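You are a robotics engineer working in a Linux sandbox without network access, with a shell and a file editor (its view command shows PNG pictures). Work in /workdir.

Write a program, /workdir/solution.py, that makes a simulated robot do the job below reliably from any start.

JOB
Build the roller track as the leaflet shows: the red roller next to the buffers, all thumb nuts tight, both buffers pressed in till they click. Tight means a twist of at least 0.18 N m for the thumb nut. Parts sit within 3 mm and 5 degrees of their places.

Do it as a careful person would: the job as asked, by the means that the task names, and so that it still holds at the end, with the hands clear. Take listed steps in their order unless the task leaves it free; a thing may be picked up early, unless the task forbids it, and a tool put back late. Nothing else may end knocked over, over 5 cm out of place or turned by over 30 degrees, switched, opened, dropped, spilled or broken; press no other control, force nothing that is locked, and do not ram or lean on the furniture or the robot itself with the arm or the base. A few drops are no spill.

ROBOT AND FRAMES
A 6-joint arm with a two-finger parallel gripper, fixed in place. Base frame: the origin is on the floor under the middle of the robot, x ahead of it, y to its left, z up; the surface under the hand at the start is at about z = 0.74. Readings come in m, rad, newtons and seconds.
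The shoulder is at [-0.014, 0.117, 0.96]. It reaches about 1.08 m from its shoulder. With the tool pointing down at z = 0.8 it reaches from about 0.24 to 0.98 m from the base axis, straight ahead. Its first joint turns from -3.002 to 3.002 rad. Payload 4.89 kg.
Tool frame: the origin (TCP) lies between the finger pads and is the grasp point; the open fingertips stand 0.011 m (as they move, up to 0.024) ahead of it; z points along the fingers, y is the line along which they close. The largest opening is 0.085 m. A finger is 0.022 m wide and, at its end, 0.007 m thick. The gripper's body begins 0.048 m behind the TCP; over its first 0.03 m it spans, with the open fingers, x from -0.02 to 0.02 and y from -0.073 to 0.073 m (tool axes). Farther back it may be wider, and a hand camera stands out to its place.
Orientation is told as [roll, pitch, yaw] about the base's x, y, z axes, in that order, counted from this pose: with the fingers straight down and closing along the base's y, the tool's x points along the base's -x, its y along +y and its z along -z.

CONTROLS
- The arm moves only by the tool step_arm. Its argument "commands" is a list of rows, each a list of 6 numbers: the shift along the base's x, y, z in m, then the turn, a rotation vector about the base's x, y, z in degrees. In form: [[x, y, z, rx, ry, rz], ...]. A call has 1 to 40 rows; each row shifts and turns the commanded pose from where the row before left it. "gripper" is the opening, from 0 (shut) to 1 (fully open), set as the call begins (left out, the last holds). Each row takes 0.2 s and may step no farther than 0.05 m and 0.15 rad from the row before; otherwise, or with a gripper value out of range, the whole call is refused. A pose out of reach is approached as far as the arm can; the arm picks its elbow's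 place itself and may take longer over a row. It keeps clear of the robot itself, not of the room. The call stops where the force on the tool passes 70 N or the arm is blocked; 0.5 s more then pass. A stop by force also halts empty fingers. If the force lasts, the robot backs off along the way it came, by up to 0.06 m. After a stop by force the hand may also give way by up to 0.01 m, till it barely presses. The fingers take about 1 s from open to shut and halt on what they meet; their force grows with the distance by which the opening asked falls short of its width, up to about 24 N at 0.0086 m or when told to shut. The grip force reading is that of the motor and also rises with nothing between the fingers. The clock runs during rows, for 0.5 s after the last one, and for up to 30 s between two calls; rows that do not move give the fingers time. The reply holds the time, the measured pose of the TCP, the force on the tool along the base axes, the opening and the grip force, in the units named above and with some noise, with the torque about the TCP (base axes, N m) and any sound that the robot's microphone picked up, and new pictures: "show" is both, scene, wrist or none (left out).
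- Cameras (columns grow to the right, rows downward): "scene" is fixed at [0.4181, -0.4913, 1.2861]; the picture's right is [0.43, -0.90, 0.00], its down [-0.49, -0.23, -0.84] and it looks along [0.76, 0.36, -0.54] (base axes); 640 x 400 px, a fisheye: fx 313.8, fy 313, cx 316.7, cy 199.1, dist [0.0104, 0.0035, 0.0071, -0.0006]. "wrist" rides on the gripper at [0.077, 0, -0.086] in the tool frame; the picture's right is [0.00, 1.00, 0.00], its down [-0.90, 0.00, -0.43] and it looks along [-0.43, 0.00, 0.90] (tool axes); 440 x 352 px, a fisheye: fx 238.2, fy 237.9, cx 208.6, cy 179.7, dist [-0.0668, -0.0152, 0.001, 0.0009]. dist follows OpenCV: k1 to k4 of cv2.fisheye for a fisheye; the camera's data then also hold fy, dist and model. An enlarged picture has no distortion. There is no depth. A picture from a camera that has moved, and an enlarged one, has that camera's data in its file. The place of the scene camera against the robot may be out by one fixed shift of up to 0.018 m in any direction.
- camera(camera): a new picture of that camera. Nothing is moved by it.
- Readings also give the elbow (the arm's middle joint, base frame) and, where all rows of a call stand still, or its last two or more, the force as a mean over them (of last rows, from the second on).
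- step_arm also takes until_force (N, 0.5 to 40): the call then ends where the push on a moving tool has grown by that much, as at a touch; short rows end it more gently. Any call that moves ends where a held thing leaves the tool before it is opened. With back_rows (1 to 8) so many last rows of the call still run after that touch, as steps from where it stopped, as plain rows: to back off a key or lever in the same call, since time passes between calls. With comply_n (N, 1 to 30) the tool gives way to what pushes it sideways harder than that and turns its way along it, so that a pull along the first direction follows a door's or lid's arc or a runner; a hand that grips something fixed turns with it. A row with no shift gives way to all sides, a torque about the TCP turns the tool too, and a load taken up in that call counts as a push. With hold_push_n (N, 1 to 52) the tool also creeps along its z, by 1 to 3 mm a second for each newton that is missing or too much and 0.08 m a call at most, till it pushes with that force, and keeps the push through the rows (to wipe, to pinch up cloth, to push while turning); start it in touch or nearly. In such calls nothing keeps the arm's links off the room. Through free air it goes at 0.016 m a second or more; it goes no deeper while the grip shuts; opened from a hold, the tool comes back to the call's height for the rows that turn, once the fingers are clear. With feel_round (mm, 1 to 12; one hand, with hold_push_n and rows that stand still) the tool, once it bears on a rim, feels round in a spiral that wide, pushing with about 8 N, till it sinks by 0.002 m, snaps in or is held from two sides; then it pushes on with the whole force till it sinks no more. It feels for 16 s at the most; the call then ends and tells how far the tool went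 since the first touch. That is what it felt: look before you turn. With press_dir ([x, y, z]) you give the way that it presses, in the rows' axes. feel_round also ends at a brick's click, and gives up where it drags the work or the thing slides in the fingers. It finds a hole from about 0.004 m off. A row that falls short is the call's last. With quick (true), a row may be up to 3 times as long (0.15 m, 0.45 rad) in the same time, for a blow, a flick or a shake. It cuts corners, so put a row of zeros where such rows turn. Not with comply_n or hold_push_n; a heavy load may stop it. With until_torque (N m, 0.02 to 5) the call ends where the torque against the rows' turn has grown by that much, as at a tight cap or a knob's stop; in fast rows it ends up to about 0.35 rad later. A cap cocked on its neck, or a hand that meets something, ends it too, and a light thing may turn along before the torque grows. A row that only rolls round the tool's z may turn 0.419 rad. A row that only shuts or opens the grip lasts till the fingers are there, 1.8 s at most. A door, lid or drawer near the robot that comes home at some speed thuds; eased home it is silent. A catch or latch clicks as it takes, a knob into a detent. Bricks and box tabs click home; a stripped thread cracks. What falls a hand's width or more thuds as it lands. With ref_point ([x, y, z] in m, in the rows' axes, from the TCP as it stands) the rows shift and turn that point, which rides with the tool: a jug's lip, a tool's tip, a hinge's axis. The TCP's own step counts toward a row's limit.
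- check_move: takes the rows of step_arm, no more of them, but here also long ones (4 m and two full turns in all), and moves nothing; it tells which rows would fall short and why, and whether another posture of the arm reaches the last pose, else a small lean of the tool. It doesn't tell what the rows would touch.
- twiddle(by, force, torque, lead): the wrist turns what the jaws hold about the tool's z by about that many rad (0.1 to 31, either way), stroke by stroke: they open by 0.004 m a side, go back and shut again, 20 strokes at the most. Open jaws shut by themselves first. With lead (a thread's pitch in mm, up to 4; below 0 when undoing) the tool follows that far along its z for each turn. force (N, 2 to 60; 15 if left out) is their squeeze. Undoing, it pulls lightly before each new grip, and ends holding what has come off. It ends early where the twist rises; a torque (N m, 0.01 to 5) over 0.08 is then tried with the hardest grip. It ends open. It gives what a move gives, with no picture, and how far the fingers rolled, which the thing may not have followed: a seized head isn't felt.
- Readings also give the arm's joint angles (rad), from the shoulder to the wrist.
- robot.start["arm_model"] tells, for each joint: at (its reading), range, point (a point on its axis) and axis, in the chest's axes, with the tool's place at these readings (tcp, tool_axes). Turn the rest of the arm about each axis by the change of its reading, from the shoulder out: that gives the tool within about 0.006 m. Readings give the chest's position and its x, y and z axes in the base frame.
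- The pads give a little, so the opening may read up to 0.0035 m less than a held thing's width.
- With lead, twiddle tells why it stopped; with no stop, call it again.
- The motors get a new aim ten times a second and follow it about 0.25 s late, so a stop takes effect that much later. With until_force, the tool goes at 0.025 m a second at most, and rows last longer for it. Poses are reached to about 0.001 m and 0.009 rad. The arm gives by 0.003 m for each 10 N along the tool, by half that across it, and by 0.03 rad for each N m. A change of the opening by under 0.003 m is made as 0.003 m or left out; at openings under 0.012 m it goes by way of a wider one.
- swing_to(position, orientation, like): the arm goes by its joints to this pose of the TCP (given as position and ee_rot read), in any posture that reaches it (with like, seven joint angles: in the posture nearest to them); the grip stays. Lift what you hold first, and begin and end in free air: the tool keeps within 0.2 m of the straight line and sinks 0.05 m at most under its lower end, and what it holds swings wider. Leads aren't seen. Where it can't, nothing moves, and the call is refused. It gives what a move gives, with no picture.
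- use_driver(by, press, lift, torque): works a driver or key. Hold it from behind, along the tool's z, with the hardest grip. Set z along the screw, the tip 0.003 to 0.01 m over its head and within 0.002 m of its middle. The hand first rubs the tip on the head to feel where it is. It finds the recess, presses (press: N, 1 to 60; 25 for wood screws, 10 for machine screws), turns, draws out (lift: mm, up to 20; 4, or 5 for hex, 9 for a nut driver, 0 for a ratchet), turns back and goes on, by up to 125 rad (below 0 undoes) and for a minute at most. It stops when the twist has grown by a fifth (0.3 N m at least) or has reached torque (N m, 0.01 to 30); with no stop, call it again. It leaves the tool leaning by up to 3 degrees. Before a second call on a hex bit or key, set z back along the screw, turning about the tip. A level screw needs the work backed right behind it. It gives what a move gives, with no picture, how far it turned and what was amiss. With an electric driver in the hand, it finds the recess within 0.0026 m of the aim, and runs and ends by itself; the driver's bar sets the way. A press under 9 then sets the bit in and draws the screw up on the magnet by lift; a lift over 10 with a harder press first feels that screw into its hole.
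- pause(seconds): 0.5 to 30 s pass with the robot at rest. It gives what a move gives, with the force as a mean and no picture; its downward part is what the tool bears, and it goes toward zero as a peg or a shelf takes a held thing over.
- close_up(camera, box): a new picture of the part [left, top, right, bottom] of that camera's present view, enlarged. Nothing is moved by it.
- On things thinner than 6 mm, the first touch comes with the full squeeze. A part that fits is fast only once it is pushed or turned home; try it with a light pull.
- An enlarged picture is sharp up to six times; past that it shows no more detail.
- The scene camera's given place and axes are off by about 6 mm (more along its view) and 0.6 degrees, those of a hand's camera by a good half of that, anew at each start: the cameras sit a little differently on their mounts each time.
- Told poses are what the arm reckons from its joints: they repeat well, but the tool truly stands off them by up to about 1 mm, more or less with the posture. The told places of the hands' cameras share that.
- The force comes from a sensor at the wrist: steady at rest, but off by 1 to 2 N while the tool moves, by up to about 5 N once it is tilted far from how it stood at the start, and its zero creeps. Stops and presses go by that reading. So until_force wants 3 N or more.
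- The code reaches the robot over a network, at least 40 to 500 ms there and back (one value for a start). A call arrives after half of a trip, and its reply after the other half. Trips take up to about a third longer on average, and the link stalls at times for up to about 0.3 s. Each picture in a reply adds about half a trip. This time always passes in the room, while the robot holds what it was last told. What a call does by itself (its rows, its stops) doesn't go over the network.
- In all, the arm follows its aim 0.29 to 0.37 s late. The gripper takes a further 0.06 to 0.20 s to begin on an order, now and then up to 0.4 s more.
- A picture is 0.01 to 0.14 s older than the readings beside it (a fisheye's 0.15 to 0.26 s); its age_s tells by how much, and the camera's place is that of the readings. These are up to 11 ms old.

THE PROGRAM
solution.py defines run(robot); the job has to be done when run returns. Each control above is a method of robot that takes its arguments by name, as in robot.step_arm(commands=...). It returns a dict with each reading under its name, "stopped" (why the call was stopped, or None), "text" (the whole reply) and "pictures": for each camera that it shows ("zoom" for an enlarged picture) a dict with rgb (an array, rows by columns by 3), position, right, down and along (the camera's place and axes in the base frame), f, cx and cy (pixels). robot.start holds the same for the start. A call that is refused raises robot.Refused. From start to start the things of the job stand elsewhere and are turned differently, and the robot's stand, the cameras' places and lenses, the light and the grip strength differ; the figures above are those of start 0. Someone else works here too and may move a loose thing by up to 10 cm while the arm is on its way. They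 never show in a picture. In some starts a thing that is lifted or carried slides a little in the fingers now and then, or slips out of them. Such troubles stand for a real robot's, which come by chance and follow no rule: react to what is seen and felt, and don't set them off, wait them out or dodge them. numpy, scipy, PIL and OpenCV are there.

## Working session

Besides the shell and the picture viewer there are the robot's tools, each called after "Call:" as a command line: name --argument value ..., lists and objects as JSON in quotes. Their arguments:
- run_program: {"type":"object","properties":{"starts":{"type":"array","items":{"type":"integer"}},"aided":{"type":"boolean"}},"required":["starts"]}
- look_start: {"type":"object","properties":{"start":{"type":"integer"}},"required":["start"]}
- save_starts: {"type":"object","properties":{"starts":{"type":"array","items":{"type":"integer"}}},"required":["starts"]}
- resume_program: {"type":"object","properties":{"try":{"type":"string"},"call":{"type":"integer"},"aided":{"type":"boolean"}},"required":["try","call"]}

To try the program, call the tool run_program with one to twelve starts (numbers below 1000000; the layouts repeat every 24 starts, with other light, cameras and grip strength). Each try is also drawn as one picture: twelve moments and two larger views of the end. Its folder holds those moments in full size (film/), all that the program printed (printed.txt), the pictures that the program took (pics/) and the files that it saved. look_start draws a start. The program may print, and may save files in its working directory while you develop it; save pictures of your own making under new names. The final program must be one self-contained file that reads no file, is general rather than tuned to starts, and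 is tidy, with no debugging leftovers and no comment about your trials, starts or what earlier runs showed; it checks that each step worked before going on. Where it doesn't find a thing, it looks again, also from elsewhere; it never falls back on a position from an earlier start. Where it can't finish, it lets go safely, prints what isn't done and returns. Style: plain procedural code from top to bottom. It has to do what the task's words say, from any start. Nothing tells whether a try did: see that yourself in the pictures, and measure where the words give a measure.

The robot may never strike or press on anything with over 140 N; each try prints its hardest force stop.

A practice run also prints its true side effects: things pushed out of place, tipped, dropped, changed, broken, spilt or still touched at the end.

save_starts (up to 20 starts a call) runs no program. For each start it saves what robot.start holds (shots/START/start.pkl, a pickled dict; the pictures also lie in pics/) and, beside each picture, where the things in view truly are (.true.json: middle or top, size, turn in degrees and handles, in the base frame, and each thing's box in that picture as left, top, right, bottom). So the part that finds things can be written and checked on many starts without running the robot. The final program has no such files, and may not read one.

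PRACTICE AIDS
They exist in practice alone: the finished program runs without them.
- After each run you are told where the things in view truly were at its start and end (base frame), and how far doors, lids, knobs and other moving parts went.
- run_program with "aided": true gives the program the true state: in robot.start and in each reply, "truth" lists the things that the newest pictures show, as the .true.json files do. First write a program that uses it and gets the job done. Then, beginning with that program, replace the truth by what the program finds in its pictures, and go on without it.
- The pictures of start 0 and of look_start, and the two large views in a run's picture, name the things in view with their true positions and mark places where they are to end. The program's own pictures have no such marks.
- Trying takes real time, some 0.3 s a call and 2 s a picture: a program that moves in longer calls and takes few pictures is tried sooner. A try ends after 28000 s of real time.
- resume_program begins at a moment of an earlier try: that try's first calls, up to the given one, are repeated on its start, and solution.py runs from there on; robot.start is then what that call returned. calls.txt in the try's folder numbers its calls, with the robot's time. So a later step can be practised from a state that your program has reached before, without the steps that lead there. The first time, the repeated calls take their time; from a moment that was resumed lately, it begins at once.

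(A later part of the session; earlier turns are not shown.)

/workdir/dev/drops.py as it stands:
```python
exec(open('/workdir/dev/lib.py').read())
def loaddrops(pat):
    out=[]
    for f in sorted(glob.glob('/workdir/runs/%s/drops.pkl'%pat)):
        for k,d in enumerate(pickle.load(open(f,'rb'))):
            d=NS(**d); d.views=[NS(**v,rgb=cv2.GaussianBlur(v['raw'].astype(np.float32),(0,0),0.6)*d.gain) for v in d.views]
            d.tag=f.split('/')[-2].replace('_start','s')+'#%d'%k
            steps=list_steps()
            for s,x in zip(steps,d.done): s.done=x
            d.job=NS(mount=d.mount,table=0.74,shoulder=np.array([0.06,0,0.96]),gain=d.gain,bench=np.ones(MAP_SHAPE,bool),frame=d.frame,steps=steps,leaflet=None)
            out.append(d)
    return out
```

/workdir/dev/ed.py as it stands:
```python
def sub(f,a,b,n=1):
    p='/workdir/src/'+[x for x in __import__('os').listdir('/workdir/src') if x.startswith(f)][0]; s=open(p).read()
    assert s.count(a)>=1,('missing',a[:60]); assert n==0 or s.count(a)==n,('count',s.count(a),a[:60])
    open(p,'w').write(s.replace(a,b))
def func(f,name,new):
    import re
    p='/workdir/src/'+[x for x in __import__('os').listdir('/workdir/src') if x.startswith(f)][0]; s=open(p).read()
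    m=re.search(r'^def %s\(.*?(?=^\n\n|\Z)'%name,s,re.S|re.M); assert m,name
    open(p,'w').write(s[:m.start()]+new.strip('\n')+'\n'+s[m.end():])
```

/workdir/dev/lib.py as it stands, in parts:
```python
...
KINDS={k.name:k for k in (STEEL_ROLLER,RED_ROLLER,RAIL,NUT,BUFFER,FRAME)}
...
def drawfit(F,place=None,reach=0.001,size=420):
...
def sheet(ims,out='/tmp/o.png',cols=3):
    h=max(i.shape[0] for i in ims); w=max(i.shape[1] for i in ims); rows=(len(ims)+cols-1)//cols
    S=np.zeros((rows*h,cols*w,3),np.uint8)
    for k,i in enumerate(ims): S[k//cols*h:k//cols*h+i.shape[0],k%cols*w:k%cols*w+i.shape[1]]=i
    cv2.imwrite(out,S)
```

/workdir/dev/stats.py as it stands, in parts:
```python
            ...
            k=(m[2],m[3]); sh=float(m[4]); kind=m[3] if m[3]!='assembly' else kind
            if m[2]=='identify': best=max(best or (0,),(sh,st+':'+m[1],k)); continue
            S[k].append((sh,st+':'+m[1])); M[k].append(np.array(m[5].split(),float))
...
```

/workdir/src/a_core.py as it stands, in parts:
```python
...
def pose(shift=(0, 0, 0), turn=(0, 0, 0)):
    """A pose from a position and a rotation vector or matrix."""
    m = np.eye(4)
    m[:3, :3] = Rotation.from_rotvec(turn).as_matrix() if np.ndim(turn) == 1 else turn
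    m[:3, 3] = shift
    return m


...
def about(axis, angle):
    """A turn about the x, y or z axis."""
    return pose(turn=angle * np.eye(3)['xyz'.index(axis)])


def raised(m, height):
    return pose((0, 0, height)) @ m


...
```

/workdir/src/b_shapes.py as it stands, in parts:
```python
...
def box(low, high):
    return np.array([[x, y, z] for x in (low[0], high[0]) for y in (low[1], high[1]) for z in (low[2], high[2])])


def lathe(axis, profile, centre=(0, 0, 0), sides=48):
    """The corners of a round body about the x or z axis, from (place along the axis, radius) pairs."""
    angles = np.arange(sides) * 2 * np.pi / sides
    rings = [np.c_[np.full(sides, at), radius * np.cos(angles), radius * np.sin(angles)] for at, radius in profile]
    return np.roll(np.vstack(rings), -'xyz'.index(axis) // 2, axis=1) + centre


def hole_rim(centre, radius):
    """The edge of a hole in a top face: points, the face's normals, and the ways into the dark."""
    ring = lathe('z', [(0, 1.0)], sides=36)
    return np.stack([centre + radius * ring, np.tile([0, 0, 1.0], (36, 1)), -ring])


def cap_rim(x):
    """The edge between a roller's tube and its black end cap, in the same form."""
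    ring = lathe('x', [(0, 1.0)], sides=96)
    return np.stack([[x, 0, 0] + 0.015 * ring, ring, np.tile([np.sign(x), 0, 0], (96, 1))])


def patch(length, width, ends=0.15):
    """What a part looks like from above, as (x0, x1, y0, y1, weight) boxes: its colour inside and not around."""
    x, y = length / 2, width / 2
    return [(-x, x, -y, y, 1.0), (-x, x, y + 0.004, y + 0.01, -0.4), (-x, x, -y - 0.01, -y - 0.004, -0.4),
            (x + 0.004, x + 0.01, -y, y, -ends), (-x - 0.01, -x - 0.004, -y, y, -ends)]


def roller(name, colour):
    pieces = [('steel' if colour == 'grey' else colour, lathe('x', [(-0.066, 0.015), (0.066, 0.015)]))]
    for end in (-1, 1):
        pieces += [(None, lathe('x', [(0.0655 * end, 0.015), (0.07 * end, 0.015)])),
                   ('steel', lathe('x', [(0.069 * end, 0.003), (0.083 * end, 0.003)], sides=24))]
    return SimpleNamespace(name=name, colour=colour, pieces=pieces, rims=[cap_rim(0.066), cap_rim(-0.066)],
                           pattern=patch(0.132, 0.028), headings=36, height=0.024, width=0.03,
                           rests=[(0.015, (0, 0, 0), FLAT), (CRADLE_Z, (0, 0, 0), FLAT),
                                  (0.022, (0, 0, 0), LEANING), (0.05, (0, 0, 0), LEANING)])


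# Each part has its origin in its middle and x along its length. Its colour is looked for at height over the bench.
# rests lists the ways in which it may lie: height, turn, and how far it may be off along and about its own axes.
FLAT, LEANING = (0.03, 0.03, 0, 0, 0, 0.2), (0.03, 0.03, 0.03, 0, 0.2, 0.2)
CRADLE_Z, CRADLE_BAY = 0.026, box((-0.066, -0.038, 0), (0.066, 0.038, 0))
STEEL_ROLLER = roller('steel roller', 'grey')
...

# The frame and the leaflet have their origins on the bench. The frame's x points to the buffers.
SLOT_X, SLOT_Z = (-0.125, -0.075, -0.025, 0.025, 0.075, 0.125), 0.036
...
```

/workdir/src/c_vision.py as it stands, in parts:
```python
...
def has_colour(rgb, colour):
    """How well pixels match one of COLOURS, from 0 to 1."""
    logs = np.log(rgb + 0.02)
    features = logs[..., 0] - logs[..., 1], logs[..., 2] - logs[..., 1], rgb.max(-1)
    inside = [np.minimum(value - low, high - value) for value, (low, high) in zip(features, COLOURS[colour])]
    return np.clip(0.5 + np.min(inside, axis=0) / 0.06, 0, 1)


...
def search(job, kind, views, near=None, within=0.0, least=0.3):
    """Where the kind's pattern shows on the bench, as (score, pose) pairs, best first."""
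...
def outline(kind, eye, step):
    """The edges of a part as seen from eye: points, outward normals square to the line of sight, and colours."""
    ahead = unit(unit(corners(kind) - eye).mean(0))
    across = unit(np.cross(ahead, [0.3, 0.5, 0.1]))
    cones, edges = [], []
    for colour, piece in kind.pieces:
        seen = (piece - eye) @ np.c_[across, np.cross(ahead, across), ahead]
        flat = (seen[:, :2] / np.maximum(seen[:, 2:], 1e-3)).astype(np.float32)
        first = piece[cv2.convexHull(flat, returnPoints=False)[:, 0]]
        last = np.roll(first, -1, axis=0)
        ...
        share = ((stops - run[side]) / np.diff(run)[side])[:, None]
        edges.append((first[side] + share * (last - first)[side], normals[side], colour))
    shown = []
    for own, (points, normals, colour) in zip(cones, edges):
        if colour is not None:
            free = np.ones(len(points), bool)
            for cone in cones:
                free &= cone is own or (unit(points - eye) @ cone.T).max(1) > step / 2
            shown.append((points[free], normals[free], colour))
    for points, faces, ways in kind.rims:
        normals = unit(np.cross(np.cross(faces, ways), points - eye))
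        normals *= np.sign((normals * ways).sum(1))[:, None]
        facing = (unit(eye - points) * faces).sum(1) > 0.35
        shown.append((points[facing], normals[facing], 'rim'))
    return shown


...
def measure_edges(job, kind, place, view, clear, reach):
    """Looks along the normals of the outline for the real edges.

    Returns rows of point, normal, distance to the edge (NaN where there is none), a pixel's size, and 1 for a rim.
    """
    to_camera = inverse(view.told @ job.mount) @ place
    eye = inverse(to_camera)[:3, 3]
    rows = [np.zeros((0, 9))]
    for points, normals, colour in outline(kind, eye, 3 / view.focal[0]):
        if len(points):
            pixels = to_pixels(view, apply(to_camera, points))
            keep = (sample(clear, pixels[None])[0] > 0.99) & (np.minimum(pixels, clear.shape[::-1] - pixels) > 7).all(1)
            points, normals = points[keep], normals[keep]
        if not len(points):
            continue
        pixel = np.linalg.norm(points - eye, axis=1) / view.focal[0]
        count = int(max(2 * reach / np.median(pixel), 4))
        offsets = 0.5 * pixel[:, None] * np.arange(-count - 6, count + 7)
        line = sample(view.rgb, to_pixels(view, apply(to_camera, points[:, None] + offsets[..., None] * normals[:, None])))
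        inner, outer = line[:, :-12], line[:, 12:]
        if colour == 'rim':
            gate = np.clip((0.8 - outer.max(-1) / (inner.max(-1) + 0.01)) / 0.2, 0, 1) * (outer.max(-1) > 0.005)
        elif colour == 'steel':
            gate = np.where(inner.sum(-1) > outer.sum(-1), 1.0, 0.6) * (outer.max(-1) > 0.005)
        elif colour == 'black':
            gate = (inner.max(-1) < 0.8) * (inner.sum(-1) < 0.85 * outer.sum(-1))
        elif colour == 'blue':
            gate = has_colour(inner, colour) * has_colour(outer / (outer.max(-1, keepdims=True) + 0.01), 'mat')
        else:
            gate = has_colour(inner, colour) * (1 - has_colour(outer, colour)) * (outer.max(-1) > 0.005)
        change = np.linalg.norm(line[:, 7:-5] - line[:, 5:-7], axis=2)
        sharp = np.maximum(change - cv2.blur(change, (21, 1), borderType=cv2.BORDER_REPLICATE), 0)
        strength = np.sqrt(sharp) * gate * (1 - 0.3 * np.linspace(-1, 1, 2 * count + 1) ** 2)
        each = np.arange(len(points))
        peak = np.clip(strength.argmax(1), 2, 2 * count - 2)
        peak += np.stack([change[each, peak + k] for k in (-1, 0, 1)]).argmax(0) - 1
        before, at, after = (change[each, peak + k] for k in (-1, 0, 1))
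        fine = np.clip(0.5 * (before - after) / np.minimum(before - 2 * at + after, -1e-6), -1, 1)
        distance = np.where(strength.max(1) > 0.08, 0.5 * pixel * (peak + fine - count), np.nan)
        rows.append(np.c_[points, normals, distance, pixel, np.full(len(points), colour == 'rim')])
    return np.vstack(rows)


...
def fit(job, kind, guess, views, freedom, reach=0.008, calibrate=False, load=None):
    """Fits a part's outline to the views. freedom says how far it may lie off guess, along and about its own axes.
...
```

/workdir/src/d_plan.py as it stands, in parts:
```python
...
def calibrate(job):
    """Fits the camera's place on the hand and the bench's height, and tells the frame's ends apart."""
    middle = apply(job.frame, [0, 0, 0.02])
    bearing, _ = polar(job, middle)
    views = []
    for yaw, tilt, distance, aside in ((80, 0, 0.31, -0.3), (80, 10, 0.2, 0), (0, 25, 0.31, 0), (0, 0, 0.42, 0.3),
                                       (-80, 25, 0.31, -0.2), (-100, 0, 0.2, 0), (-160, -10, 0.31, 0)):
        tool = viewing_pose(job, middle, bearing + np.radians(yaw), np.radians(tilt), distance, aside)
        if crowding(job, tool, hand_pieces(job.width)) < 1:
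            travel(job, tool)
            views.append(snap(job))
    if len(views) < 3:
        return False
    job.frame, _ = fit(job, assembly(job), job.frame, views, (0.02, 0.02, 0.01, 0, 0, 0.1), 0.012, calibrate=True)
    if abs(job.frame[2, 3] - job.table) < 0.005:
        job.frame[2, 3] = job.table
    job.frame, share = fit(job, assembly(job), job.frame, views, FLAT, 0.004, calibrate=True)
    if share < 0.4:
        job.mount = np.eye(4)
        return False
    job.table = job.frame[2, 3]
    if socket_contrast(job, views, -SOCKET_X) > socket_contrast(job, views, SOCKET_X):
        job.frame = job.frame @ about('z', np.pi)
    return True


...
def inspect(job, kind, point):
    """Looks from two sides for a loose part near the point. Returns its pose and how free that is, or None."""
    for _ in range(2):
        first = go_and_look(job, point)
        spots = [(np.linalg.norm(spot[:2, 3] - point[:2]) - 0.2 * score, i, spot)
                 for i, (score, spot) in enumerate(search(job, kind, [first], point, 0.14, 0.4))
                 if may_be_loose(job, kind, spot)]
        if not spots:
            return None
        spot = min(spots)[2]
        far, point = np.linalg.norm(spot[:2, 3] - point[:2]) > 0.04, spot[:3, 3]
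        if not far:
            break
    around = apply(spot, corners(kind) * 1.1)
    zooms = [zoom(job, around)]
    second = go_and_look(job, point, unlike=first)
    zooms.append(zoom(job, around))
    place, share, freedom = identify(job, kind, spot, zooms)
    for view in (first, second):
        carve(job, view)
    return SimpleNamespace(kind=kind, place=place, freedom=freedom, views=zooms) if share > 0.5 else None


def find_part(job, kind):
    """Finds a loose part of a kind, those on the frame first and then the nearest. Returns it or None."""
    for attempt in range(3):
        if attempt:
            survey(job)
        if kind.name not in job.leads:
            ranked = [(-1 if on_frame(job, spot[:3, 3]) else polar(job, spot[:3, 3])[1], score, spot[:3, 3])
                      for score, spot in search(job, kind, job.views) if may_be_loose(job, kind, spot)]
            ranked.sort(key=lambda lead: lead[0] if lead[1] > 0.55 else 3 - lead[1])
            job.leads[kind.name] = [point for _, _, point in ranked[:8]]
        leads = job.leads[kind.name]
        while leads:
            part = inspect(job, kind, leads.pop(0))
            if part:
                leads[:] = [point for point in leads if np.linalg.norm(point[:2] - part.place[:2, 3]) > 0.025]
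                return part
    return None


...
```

View /tmp/o.png

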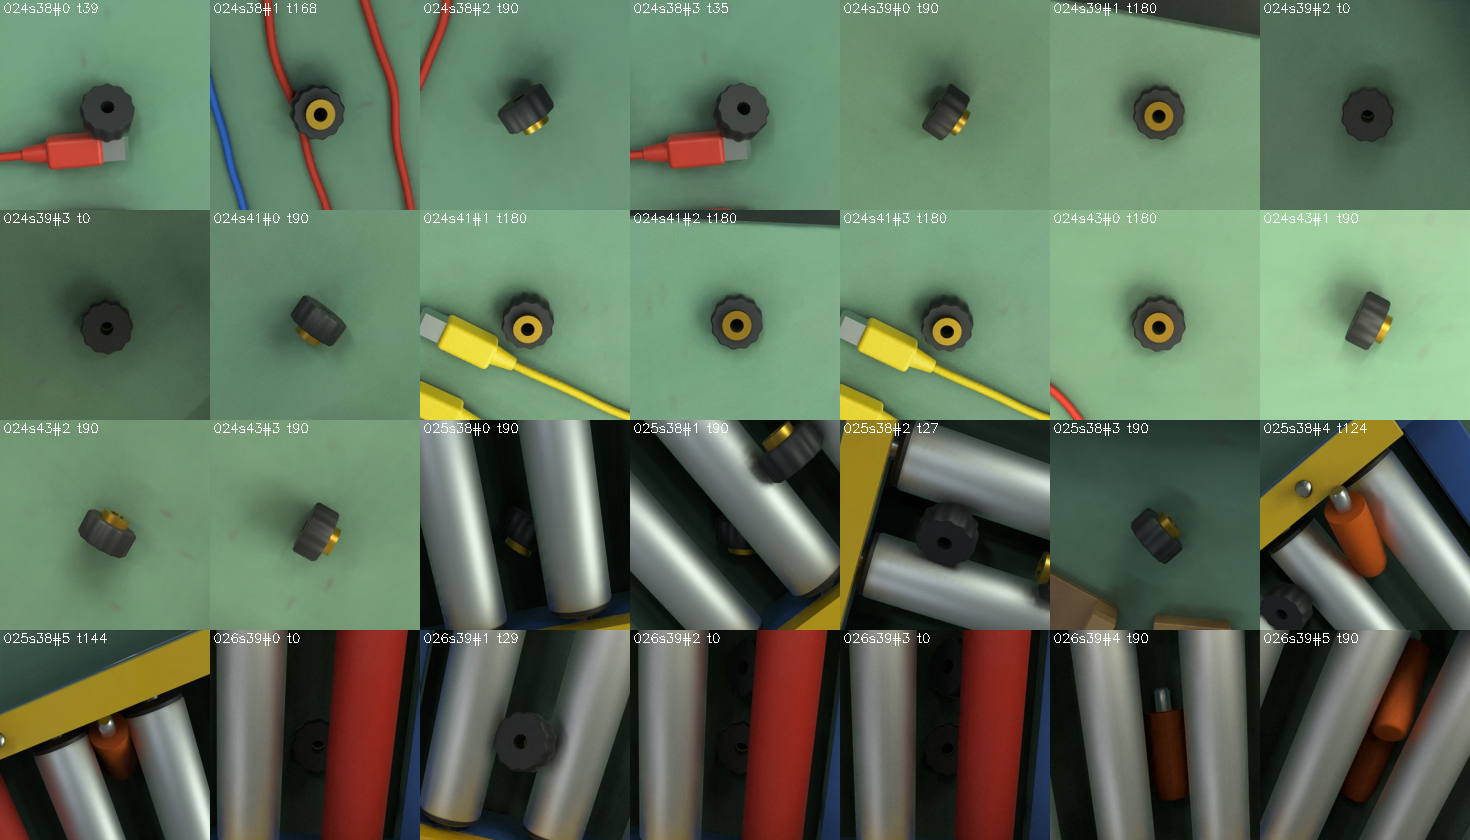

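```bash
cd /workdir && cat > /tmp/e.py <<'E'
exec(open('/workdir/dev/ed.py').read())
func('b','hole_rim','''
def flat_rim(centre, radius, up=1, way=-1):
    """A round edge on a face that looks up or down: points, the face's normals, and the ways into the dark."""
    ring = lathe('z', [(0, 1.0)], sides=36)
    return np.stack([centre + radius * ring, np.tile([0, 0, up], (36, 1)), way * ring])
''')
func('b','roller','''
def roller(name, colour):
    tube = 'steel' if colour == 'grey' else colour
    pieces = [(tube, lathe('x', [(-0.066, 0.015), (0.066, 0.015)]))]
    for end in (-1, 1):
        pieces += [(None, lathe('x', [(0.0655 * end, 0.015), (0.07 * end, 0.015)])),
                   ('steel', lathe('x', [(0.069 * end, 0.003), (0.083 * end, 0.003)], sides=24))]
    return SimpleNamespace(name=name, colour=colour, pattern=patch(0.132, 0.028), headings=36, height=0.024,
                           pieces=pieces, rims=[('steel', cap_rim(x)) for x in (-0.066, 0.066)], axis=0,
                           rests=[pose((0, 0, 0.015)), pose((0, 0, CRADLE_Z))])
''')
s=open('/workdir/src/b_shapes.py').read()
a=s.index('# Each part has its origin'); b=s.index('# The frame and the leaflet have')
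s=s[:a]+'''# Each part has its origin in its middle; a round one is round about its axis. Its colour is looked for at height over
# the bench. rests lists the poses in which it may stand or lie there.
NUT_ON_SIDE, NUT_ON_HEAD, RAIL_ON_SIDE = about('y', np.pi / 2), about('y', np.pi), about('x', np.pi / 2)
CRADLE_Z, CRADLE_BAY = 0.026, box((-0.066, -0.038, 0), (0.066, 0.038, 0))
STEEL_ROLLER = roller('steel roller', 'grey')
RED_ROLLER = roller('red roller', 'red')
ROLLERS = (STEEL_ROLLER, RED_ROLLER)
AXLE_ENDS = np.array([[-0.083, 0, 0], [0.083, 0, 0]])
RAIL = SimpleNamespace(name='guide rail', colour='yellow', pattern=patch(0.3, 0.018), headings=120, height=0.008,
                       pieces=[('yellow', box((-0.15, -0.009, -0.008), (0.15, 0.009, 0.008)))], axis=None,
                       rims=[('yellow', flat_rim((x, 0, 0.008 * up), 0.0035, up)) for x in (-0.1, 0.1) for up in (-1, 1)],
                       rests=[pose((0, 0, 0.008)), raised(RAIL_ON_SIDE, 0.009)])
NUT = SimpleNamespace(name='thumb nut', colour='black', pattern=patch(0.024, 0.024, 0.4), headings=2, height=0.008,
                      pieces=[('black', lathe('z', [(-0.004, 0.0123), (0.008, 0.0123)])),
                              ('yellow', lathe('z', [(-0.008, 0.007), (-0.003, 0.007)]))], axis=2,
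                      rims=[('black', flat_rim((0, 0, 0.008), 0.0032)), ('yellow', flat_rim((0, 0, -0.008), 0.0032, -1)),
                            ('yellow', flat_rim((0, 0, -0.008), 0.007, -1, 1))],
                      rests=[pose((0, 0, 0.008)), raised(NUT_ON_HEAD, 0.008),
                             *(raised(about('z', k * np.pi / 4) @ NUT_ON_SIDE, 0.0125) for k in range(8))])
BUFFER = SimpleNamespace(name='buffer', colour='orange', pattern=patch(0.044, 0.019), headings=18, height=0.01,
                         pieces=[('orange', lathe('x', [(0.0228, 0.0081), (0.016, 0.01), (-0.0228, 0.01)])),
                                 ('grey', lathe('x', [(-0.0225, 0.003), (-0.033, 0.003), (-0.0343, 0.002)]))],
                         axis=0, rims=[], rests=[pose((0, 0, 0.01)), pose((0, 0, 0.01), (0, 0, np.pi)),
                                                 pose((0, 0, 0.0375), (0, -np.pi / 2, 0))])

'''+s[b:]
open('/workdir/src/b_shapes.py','w').write(s)
sub('c', "shown.append((points[free], normals[free], colour))", "shown.append((points[free], normals[free], colour, False))")
sub('c', "for points, faces, ways in kind.rims:", "for colour, (points, faces, ways) in kind.rims:")
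sub('c', "shown.append((points[facing], normals[facing], 'rim'))", "shown.append((points[facing], normals[facing], colour, True))")
sub('c', "outward normals square to the line of sight, and colours.", "normals square to the line of sight, colour, whether a rim.")
sub('c', "for points, normals, colour in outline(", "for points, normals, colour, rim in outline(")
sub('c', """        if colour == 'rim':
            gate = np.clip((0.8 - outer.max(-1) / (inner.max(-1) + 0.01)) / 0.2, 0, 1) * (outer.max(-1) > 0.005)
""", """        if rim:
            gate = np.clip((0.8 - outer.max(-1) / (inner.max(-1) + 0.01)) / 0.2, 0, 1) * (outer.max(-1) > 0.005)
            gate = gate * (colour == 'steel' or (has_colour(inner, 'yellow') > 0.5) == (colour == 'yellow'))
""")
sub('c', "np.full(len(points), colour == 'rim')", "np.full(len(points), rim)")
func('c','identify','''
def freedom_of(kind, place, leaning):
    """How far a part may be off along and about its own axes: in every way if it leans, else only on the level."""
    upright = np.abs(place[2, :3]) > 0.9
    freedom = np.r_[0.03 * (leaning | ~upright), 0.4 * (leaning | upright)]
    if kind.axis is not None:
        freedom[3 + kind.axis] = 0
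    return freedom


def identify(job, kind, spot, views):
    """Fits a part to two views of a spot of its colour, as resting on the bench or else as leaning on something."""
    sight = np.mean([view.told[:3, 3] for view in views], axis=0) - spot[:3, 3]
    best = SimpleNamespace(merit=-1.0)
    for along, lift in [(along, 0) for along in (0, 0.012, -0.012, 0.024, -0.024)] + [(0, lift) for lift in LIFTS]:
        for rest in kind.rests:
            height = rest[2, 3] + lift
            guess = pose(sight * (height - kind.height) / sight[2]) @ spot @ pose((along, 0, 0), rest[:3, :3])
            place, share = fit(job, kind, guess, views, freedom_of(kind, guess, lift > 0))
            if share - 0.1 * (lift > 0) > best.merit:
                best = SimpleNamespace(kind=kind, place=place, leaning=lift > 0, views=views, merit=share - 0.1 * (lift > 0))
        if best.merit > 0.78:
            break
    return best
''')
sub('b', "CRADLE_Z, CRADLE_BAY = 0.026", "LIFTS = (0.004, 0.02, 0.036, 0.052, 0.068)\nCRADLE_Z, CRADLE_BAY = 0.026")
sub('d', "views, FLAT, 0.004, calibrate=True)", "views, (0.03, 0.03, 0, 0, 0, 0.2), 0.004, calibrate=True)")
sub('d', "    place, share, freedom = identify(job, kind, spot, zooms)\n", "    part = identify(job, kind, spot, zooms)\n")
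sub('d', "    return SimpleNamespace(kind=kind, place=place, freedom=freedom, views=zooms) if share > 0.5 else None", "    return part if part.merit > 0.55 else None")
sub('d', "Returns its pose and how free that is, or None.", "Returns it or None.")
E
python /tmp/e.py; cat > /tmp/a.py <<'E'
exec(open('/workdir/dev/drops.py').read())
import time
ims=[]
for d in loaddrops('02[456]*'):
    if len(sys.argv)>1 and sys.argv[1] not in d.kind: continue
    kind=KINDS[d.kind]; c=np.array(d.truth['centre'])
    sp=search(d.job,kind,d.views[:1],np.r_[c[:2],0.74+kind.height],0.14,0.2)
    near=[(s,p) for s,p in sp if np.linalg.norm(p[:2,3]-c[:2])<0.035+0.06*(kind is RAIL)]
    if not near: print(d.tag,d.kind,d.truth['tilt'],c[2],'no spot',[round(s,2) for s,p in sp]); continue
    t=time.time(); P=identify(d.job,kind,near[0][1],d.views[1::2])
    ax=P.place[:3,2 if kind.axis is None else kind.axis]
    print(d.tag,d.kind,'tilt',d.truth['tilt'],'z',c[2],'| score %.2f'%near[0][0],'others',[round(float(s),2) for s,p in sp if s!=near[0][0]][:3],'merit %.2f'%P.merit,P.leaning,'err',(P.place[:3,3]-c)*1e3,'axis %.0f'%np.degrees(np.arccos(ax[2])),'%.1fs'%(time.time()-t))
    F=NS(job=d.job,kind=kind,place=P.place,views=d.views[1::2],load=None)
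    for im in drawfit(F,size=260): cv2.putText(im,'%s %.2f'%(d.tag,P.merit),(3,12),0,0.45,(255,255,255),1); ims.append(im)
sheet(ims,cols=6)
E
python /tmp/a.py
```

```text
024s38#0 thumb nut tilt 39 z 0.751 | score 0.74 others [] merit 0.76 True err [ 0.81 -0.02 -0.67] axis 41 7.1s
024s38#1 thumb nut tilt 168 z 0.75 | score 0.40 others [] merit 0.78 True err [ 1.17 -0.    0.07] axis 167 5.1s
024s38#2 thumb nut tilt 90 z 0.753 | score 0.48 others [0.38] merit 0.71 True err [ 0.37 -0.43  0.5 ] axis 89 6.4s
024s38#3 thumb nut tilt 35 z 0.75 | score 0.76 others [0.41] merit 0.68 True err [ 1.01 -0.01  1.58] axis 37 6.3s
024s38#4 buffer tilt 90 z 0.75 | score 0.90 others [0.26, 0.23] merit 0.86 False err [ 4.94 -2.36  0.  ] axis 90 0.2s
024s38#5 buffer tilt 90 z 0.75 | score 0.89 others [0.23] merit 0.85 False err [ 1.01 -5.78  0.  ] axis 90 0.2s
024s38#6 guide rail tilt 6 z 0.764 | score 0.83 others [] merit 0.87 True err [ 0.38 -0.39  0.79] axis 6 0.5s
024s38#7 guide rail tilt 90 z 0.749 | score 0.87 others [] merit 0.96 False err [-0.36 -0.77 -0.  ] axis 90 0.1s
024s38#8 steel roller tilt 169 z 0.755 | score 0.78 others [] merit 0.61 False err [ 0.31 -0.32  0.  ] axis 90 1.5s
024s38#9 steel roller tilt 38 z 0.789 | score 0.80 others [0.79, 0.26, 0.2] merit 0.80 True err [ 0.13 -0.02 -0.35] axis 81 0.9s
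024s39#0 thumb nut tilt 90 z 0.753 | score 0.47 others [] merit 0.71 True err [-0.34 -0.62  1.73] axis 90 6.4s
024s39#1 thumb nut tilt 180 z 0.748 | score 0.42 others [] merit 0.88 False err [-0.09  0.13  0.  ] axis 180 0.6s
024s39#2 thumb nut tilt 0 z 0.748 | score 0.79 others [] merit 0.86 False err [-0.43 -0.67  0.  ] axis 0 0.6s
024s39#3 thumb nut tilt 0 z 0.748 | score 0.78 others [0.43, 0.22] merit 0.85 False err [0.53 0.14 0.  ] axis 0 0.6s
024s39#4 buffer tilt 90 z 0.75 | score 0.92 others [0.23, 0.22] merit 0.92 False err [3.03 4.03 0.  ] axis 90 0.2s
024s39#5 buffer tilt 90 z 0.75 | score 0.94 others [0.22, 0.21] merit 0.86 False err [ 2.62  3.54 -0.  ] axis 90 0.2s
024s39#6 guide rail tilt 180 z 0.748 | score 0.94 others [] merit 0.87 False err [-0.63  0.15  1.  ] axis 90 0.1s
024s39#7 guide rail tilt 0 z 0.748 | score 0.95 others [] merit 0.85 False err [ 0.04 -0.45  0.  ] axis 0 0.1s
024s39#8 steel roller tilt 49 z 0.755 | score 0.84 others [] merit 0.89 False err [-0.1   0.12 -0.  ] axis 90 0.2s
024s39#9 steel roller tilt 8 z 0.791 | score 0.72 others [0.66] merit 0.68 True err [-0.22  0.29  0.1 ] axis 83 1.6s
024s41#0 thumb nut tilt 90 z 0.753 | score 0.53 others [0.45, 0.29] merit 0.57 False err [-0.32 -0.36 -0.5 ] axis 90 5.7s
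024s41#1 thumb nut tilt 180 z 0.748 | score 0.42 others [] merit 0.49 False err [-0.57 -0.82 -0.  ] axis 0 6.2s
024s41#2 thumb nut tilt 180 z 0.748 | score 0.37 others [] merit 0.90 False err [-0.2  -0.38 -0.  ] axis 180 0.5s
024s41#3 thumb nut tilt 180 z 0.748 | score 0.45 others [] merit 0.55 False err [-0.72 -0.78 -0.  ] axis 0 6.4s
024s41#4 buffer tilt 90 z 0.75 | score 0.92 others [0.24, 0.23] merit 0.86 False err [-1.57 -5.15  0.  ] axis 90 0.2s
024s41#5 buffer tilt 90 z 0.75 | score 0.93 others [0.25, 0.23] merit 0.95 False err [-5.27 -0.59 -0.  ] axis 90 0.2s
024s41#6 guide rail tilt 180 z 0.748 | score 0.95 others [] merit 0.98 False err [-0.41 -0.8  -0.  ] axis 0 0.1s
024s41#7 guide rail tilt 0 z 0.748 | score 0.94 others [] merit 0.97 False err [ 0.41 -0.7  -0.  ] axis 0 0.1s
024s41#8 steel roller tilt 139 z 0.755 | score 0.88 others [] merit 0.91 False err [ 0.39 -0.37  0.  ] axis 90 0.2s
024s41#9 steel roller tilt 139 z 0.755 | score 0.74 others [0.86, 0.22, 0.21] merit 0.82 False err [ 0.23  0.16 -0.  ] axis 90 0.2s
024s43#0 thumb nut tilt 180 z 0.748 | score 0.44 others [] merit 0.91 False err [0.3  0.23 0.  ] axis 180 0.7s
024s43#1 thumb nut tilt 90 z 0.753 | score 0.45 others [] merit 0.73 False err [-0.18  0.49 -0.5 ] axis 90 6.9s
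024s43#2 thumb nut tilt 90 z 0.753 | score 0.59 others [0.26] merit 0.59 False err [-0.17  0.32 -0.5 ] axis 90 6.0s
024s43#3 thumb nut tilt 90 z 0.753 | score 0.53 others [0.28] merit 0.78 False err [ 0.11  0.39 -0.5 ] axis 90 5.9s
024s43#4 buffer tilt 90 z 0.75 | score 0.90 others [] merit 0.84 False err [-0.18 -5.51 -0.  ] axis 90 0.2s
024s43#5 buffer tilt 90 z 0.75 | score 0.91 others [0.24, 0.24] merit 0.91 False err [-3.97 -3.69  0.  ] axis 90 0.2s
024s43#6 guide rail tilt 0 z 0.748 | score 0.88 others [] merit 0.94 False err [-0.68  0.04 -0.  ] axis 0 0.1s
024s43#7 guide rail tilt 90 z 0.749 | score 0.84 others [0.32, 0.24] merit 0.92 False err [-0.06 -0.35  0.  ] axis 90 0.1s
024s43#8 steel roller tilt 167 z 0.755 | score 0.86 others [] merit 0.91 False err [ 0.15  0.14 -0.  ] axis 90 0.2s
024s43#9 steel roller tilt 25 z 0.782 | score 0.79 others [0.91] merit 0.26 True err [ 3.47 -5.9  10.48] axis 79 1.7s
025s38#0 thumb nut tilt 90 z 0.753 | score 0.36 others [0.46, 0.4, 0.39] merit 0.27 False err [48.67 28.88 -0.5 ] axis 90 6.2s
025s38#1 thumb nut tilt 90 z 0.753 | score 0.44 others [0.4, 0.4, 0.36] merit 0.25 False err [-6.57 -3.64 -0.5 ] axis 90 5.5s
025s38#2 thumb nut tilt 27 z 0.784 | score 0.34 others [0.38, 0.36, 0.34] merit 0.27 True err [-20.63  -4.43  37.97] axis 73 5.8s
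025s38#3 thumb nut tilt 90 z 0.753 | score 0.58 others [] merit 0.63 False err [ 0.14  0.15 -0.5 ] axis 90 6.3s
025s38#4 buffer tilt 124 z 0.789 | score 0.89 others [0.21] merit 0.53 True err [ 4.55  0.23 -2.67] axis 124 2.4s
025s38#5 buffer tilt 144 z 0.767 | score 0.32 others [0.27] merit 0.15 True err [0.36 2.05 0.93] axis 42 2.2s
026s39#0 thumb nut tilt 0 z 0.748 | score 0.47 others [0.3, 0.29, 0.28] merit 0.24 True err [-5.43 -0.   23.93] axis 108 6.6s
026s39#1 thumb nut tilt 29 z 0.784 | score 0.30 others [0.36, 0.34, 0.32] merit 0.32 True err [ 0.02  0.02 -0.71] axis 25 6.6s
026s39#2 thumb nut tilt 0 z 0.748 | score 0.41 others [0.25, 0.24, 0.24] merit 0.44 False err [ 0.6   0.11 -0.  ] axis 0 5.0s
026s39#3 thumb nut tilt 0 z 0.748 | score 0.52 others [0.32, 0.27, 0.23] merit 0.29 True err [-4.26 -2.92 19.07] axis 99 4.3s
026s39#4 buffer tilt 90 z 0.75 | score 0.71 others [0.24, 0.2] merit 0.30 True err [ 5.26 -4.2  -4.87] axis 87 2.0s
026s39#5 buffer tilt 90 z 0.75 | score 0.72 others [0.41, 0.24] merit 0.26 True err [-16.92  22.93  10.15] axis 34 2.1s
```

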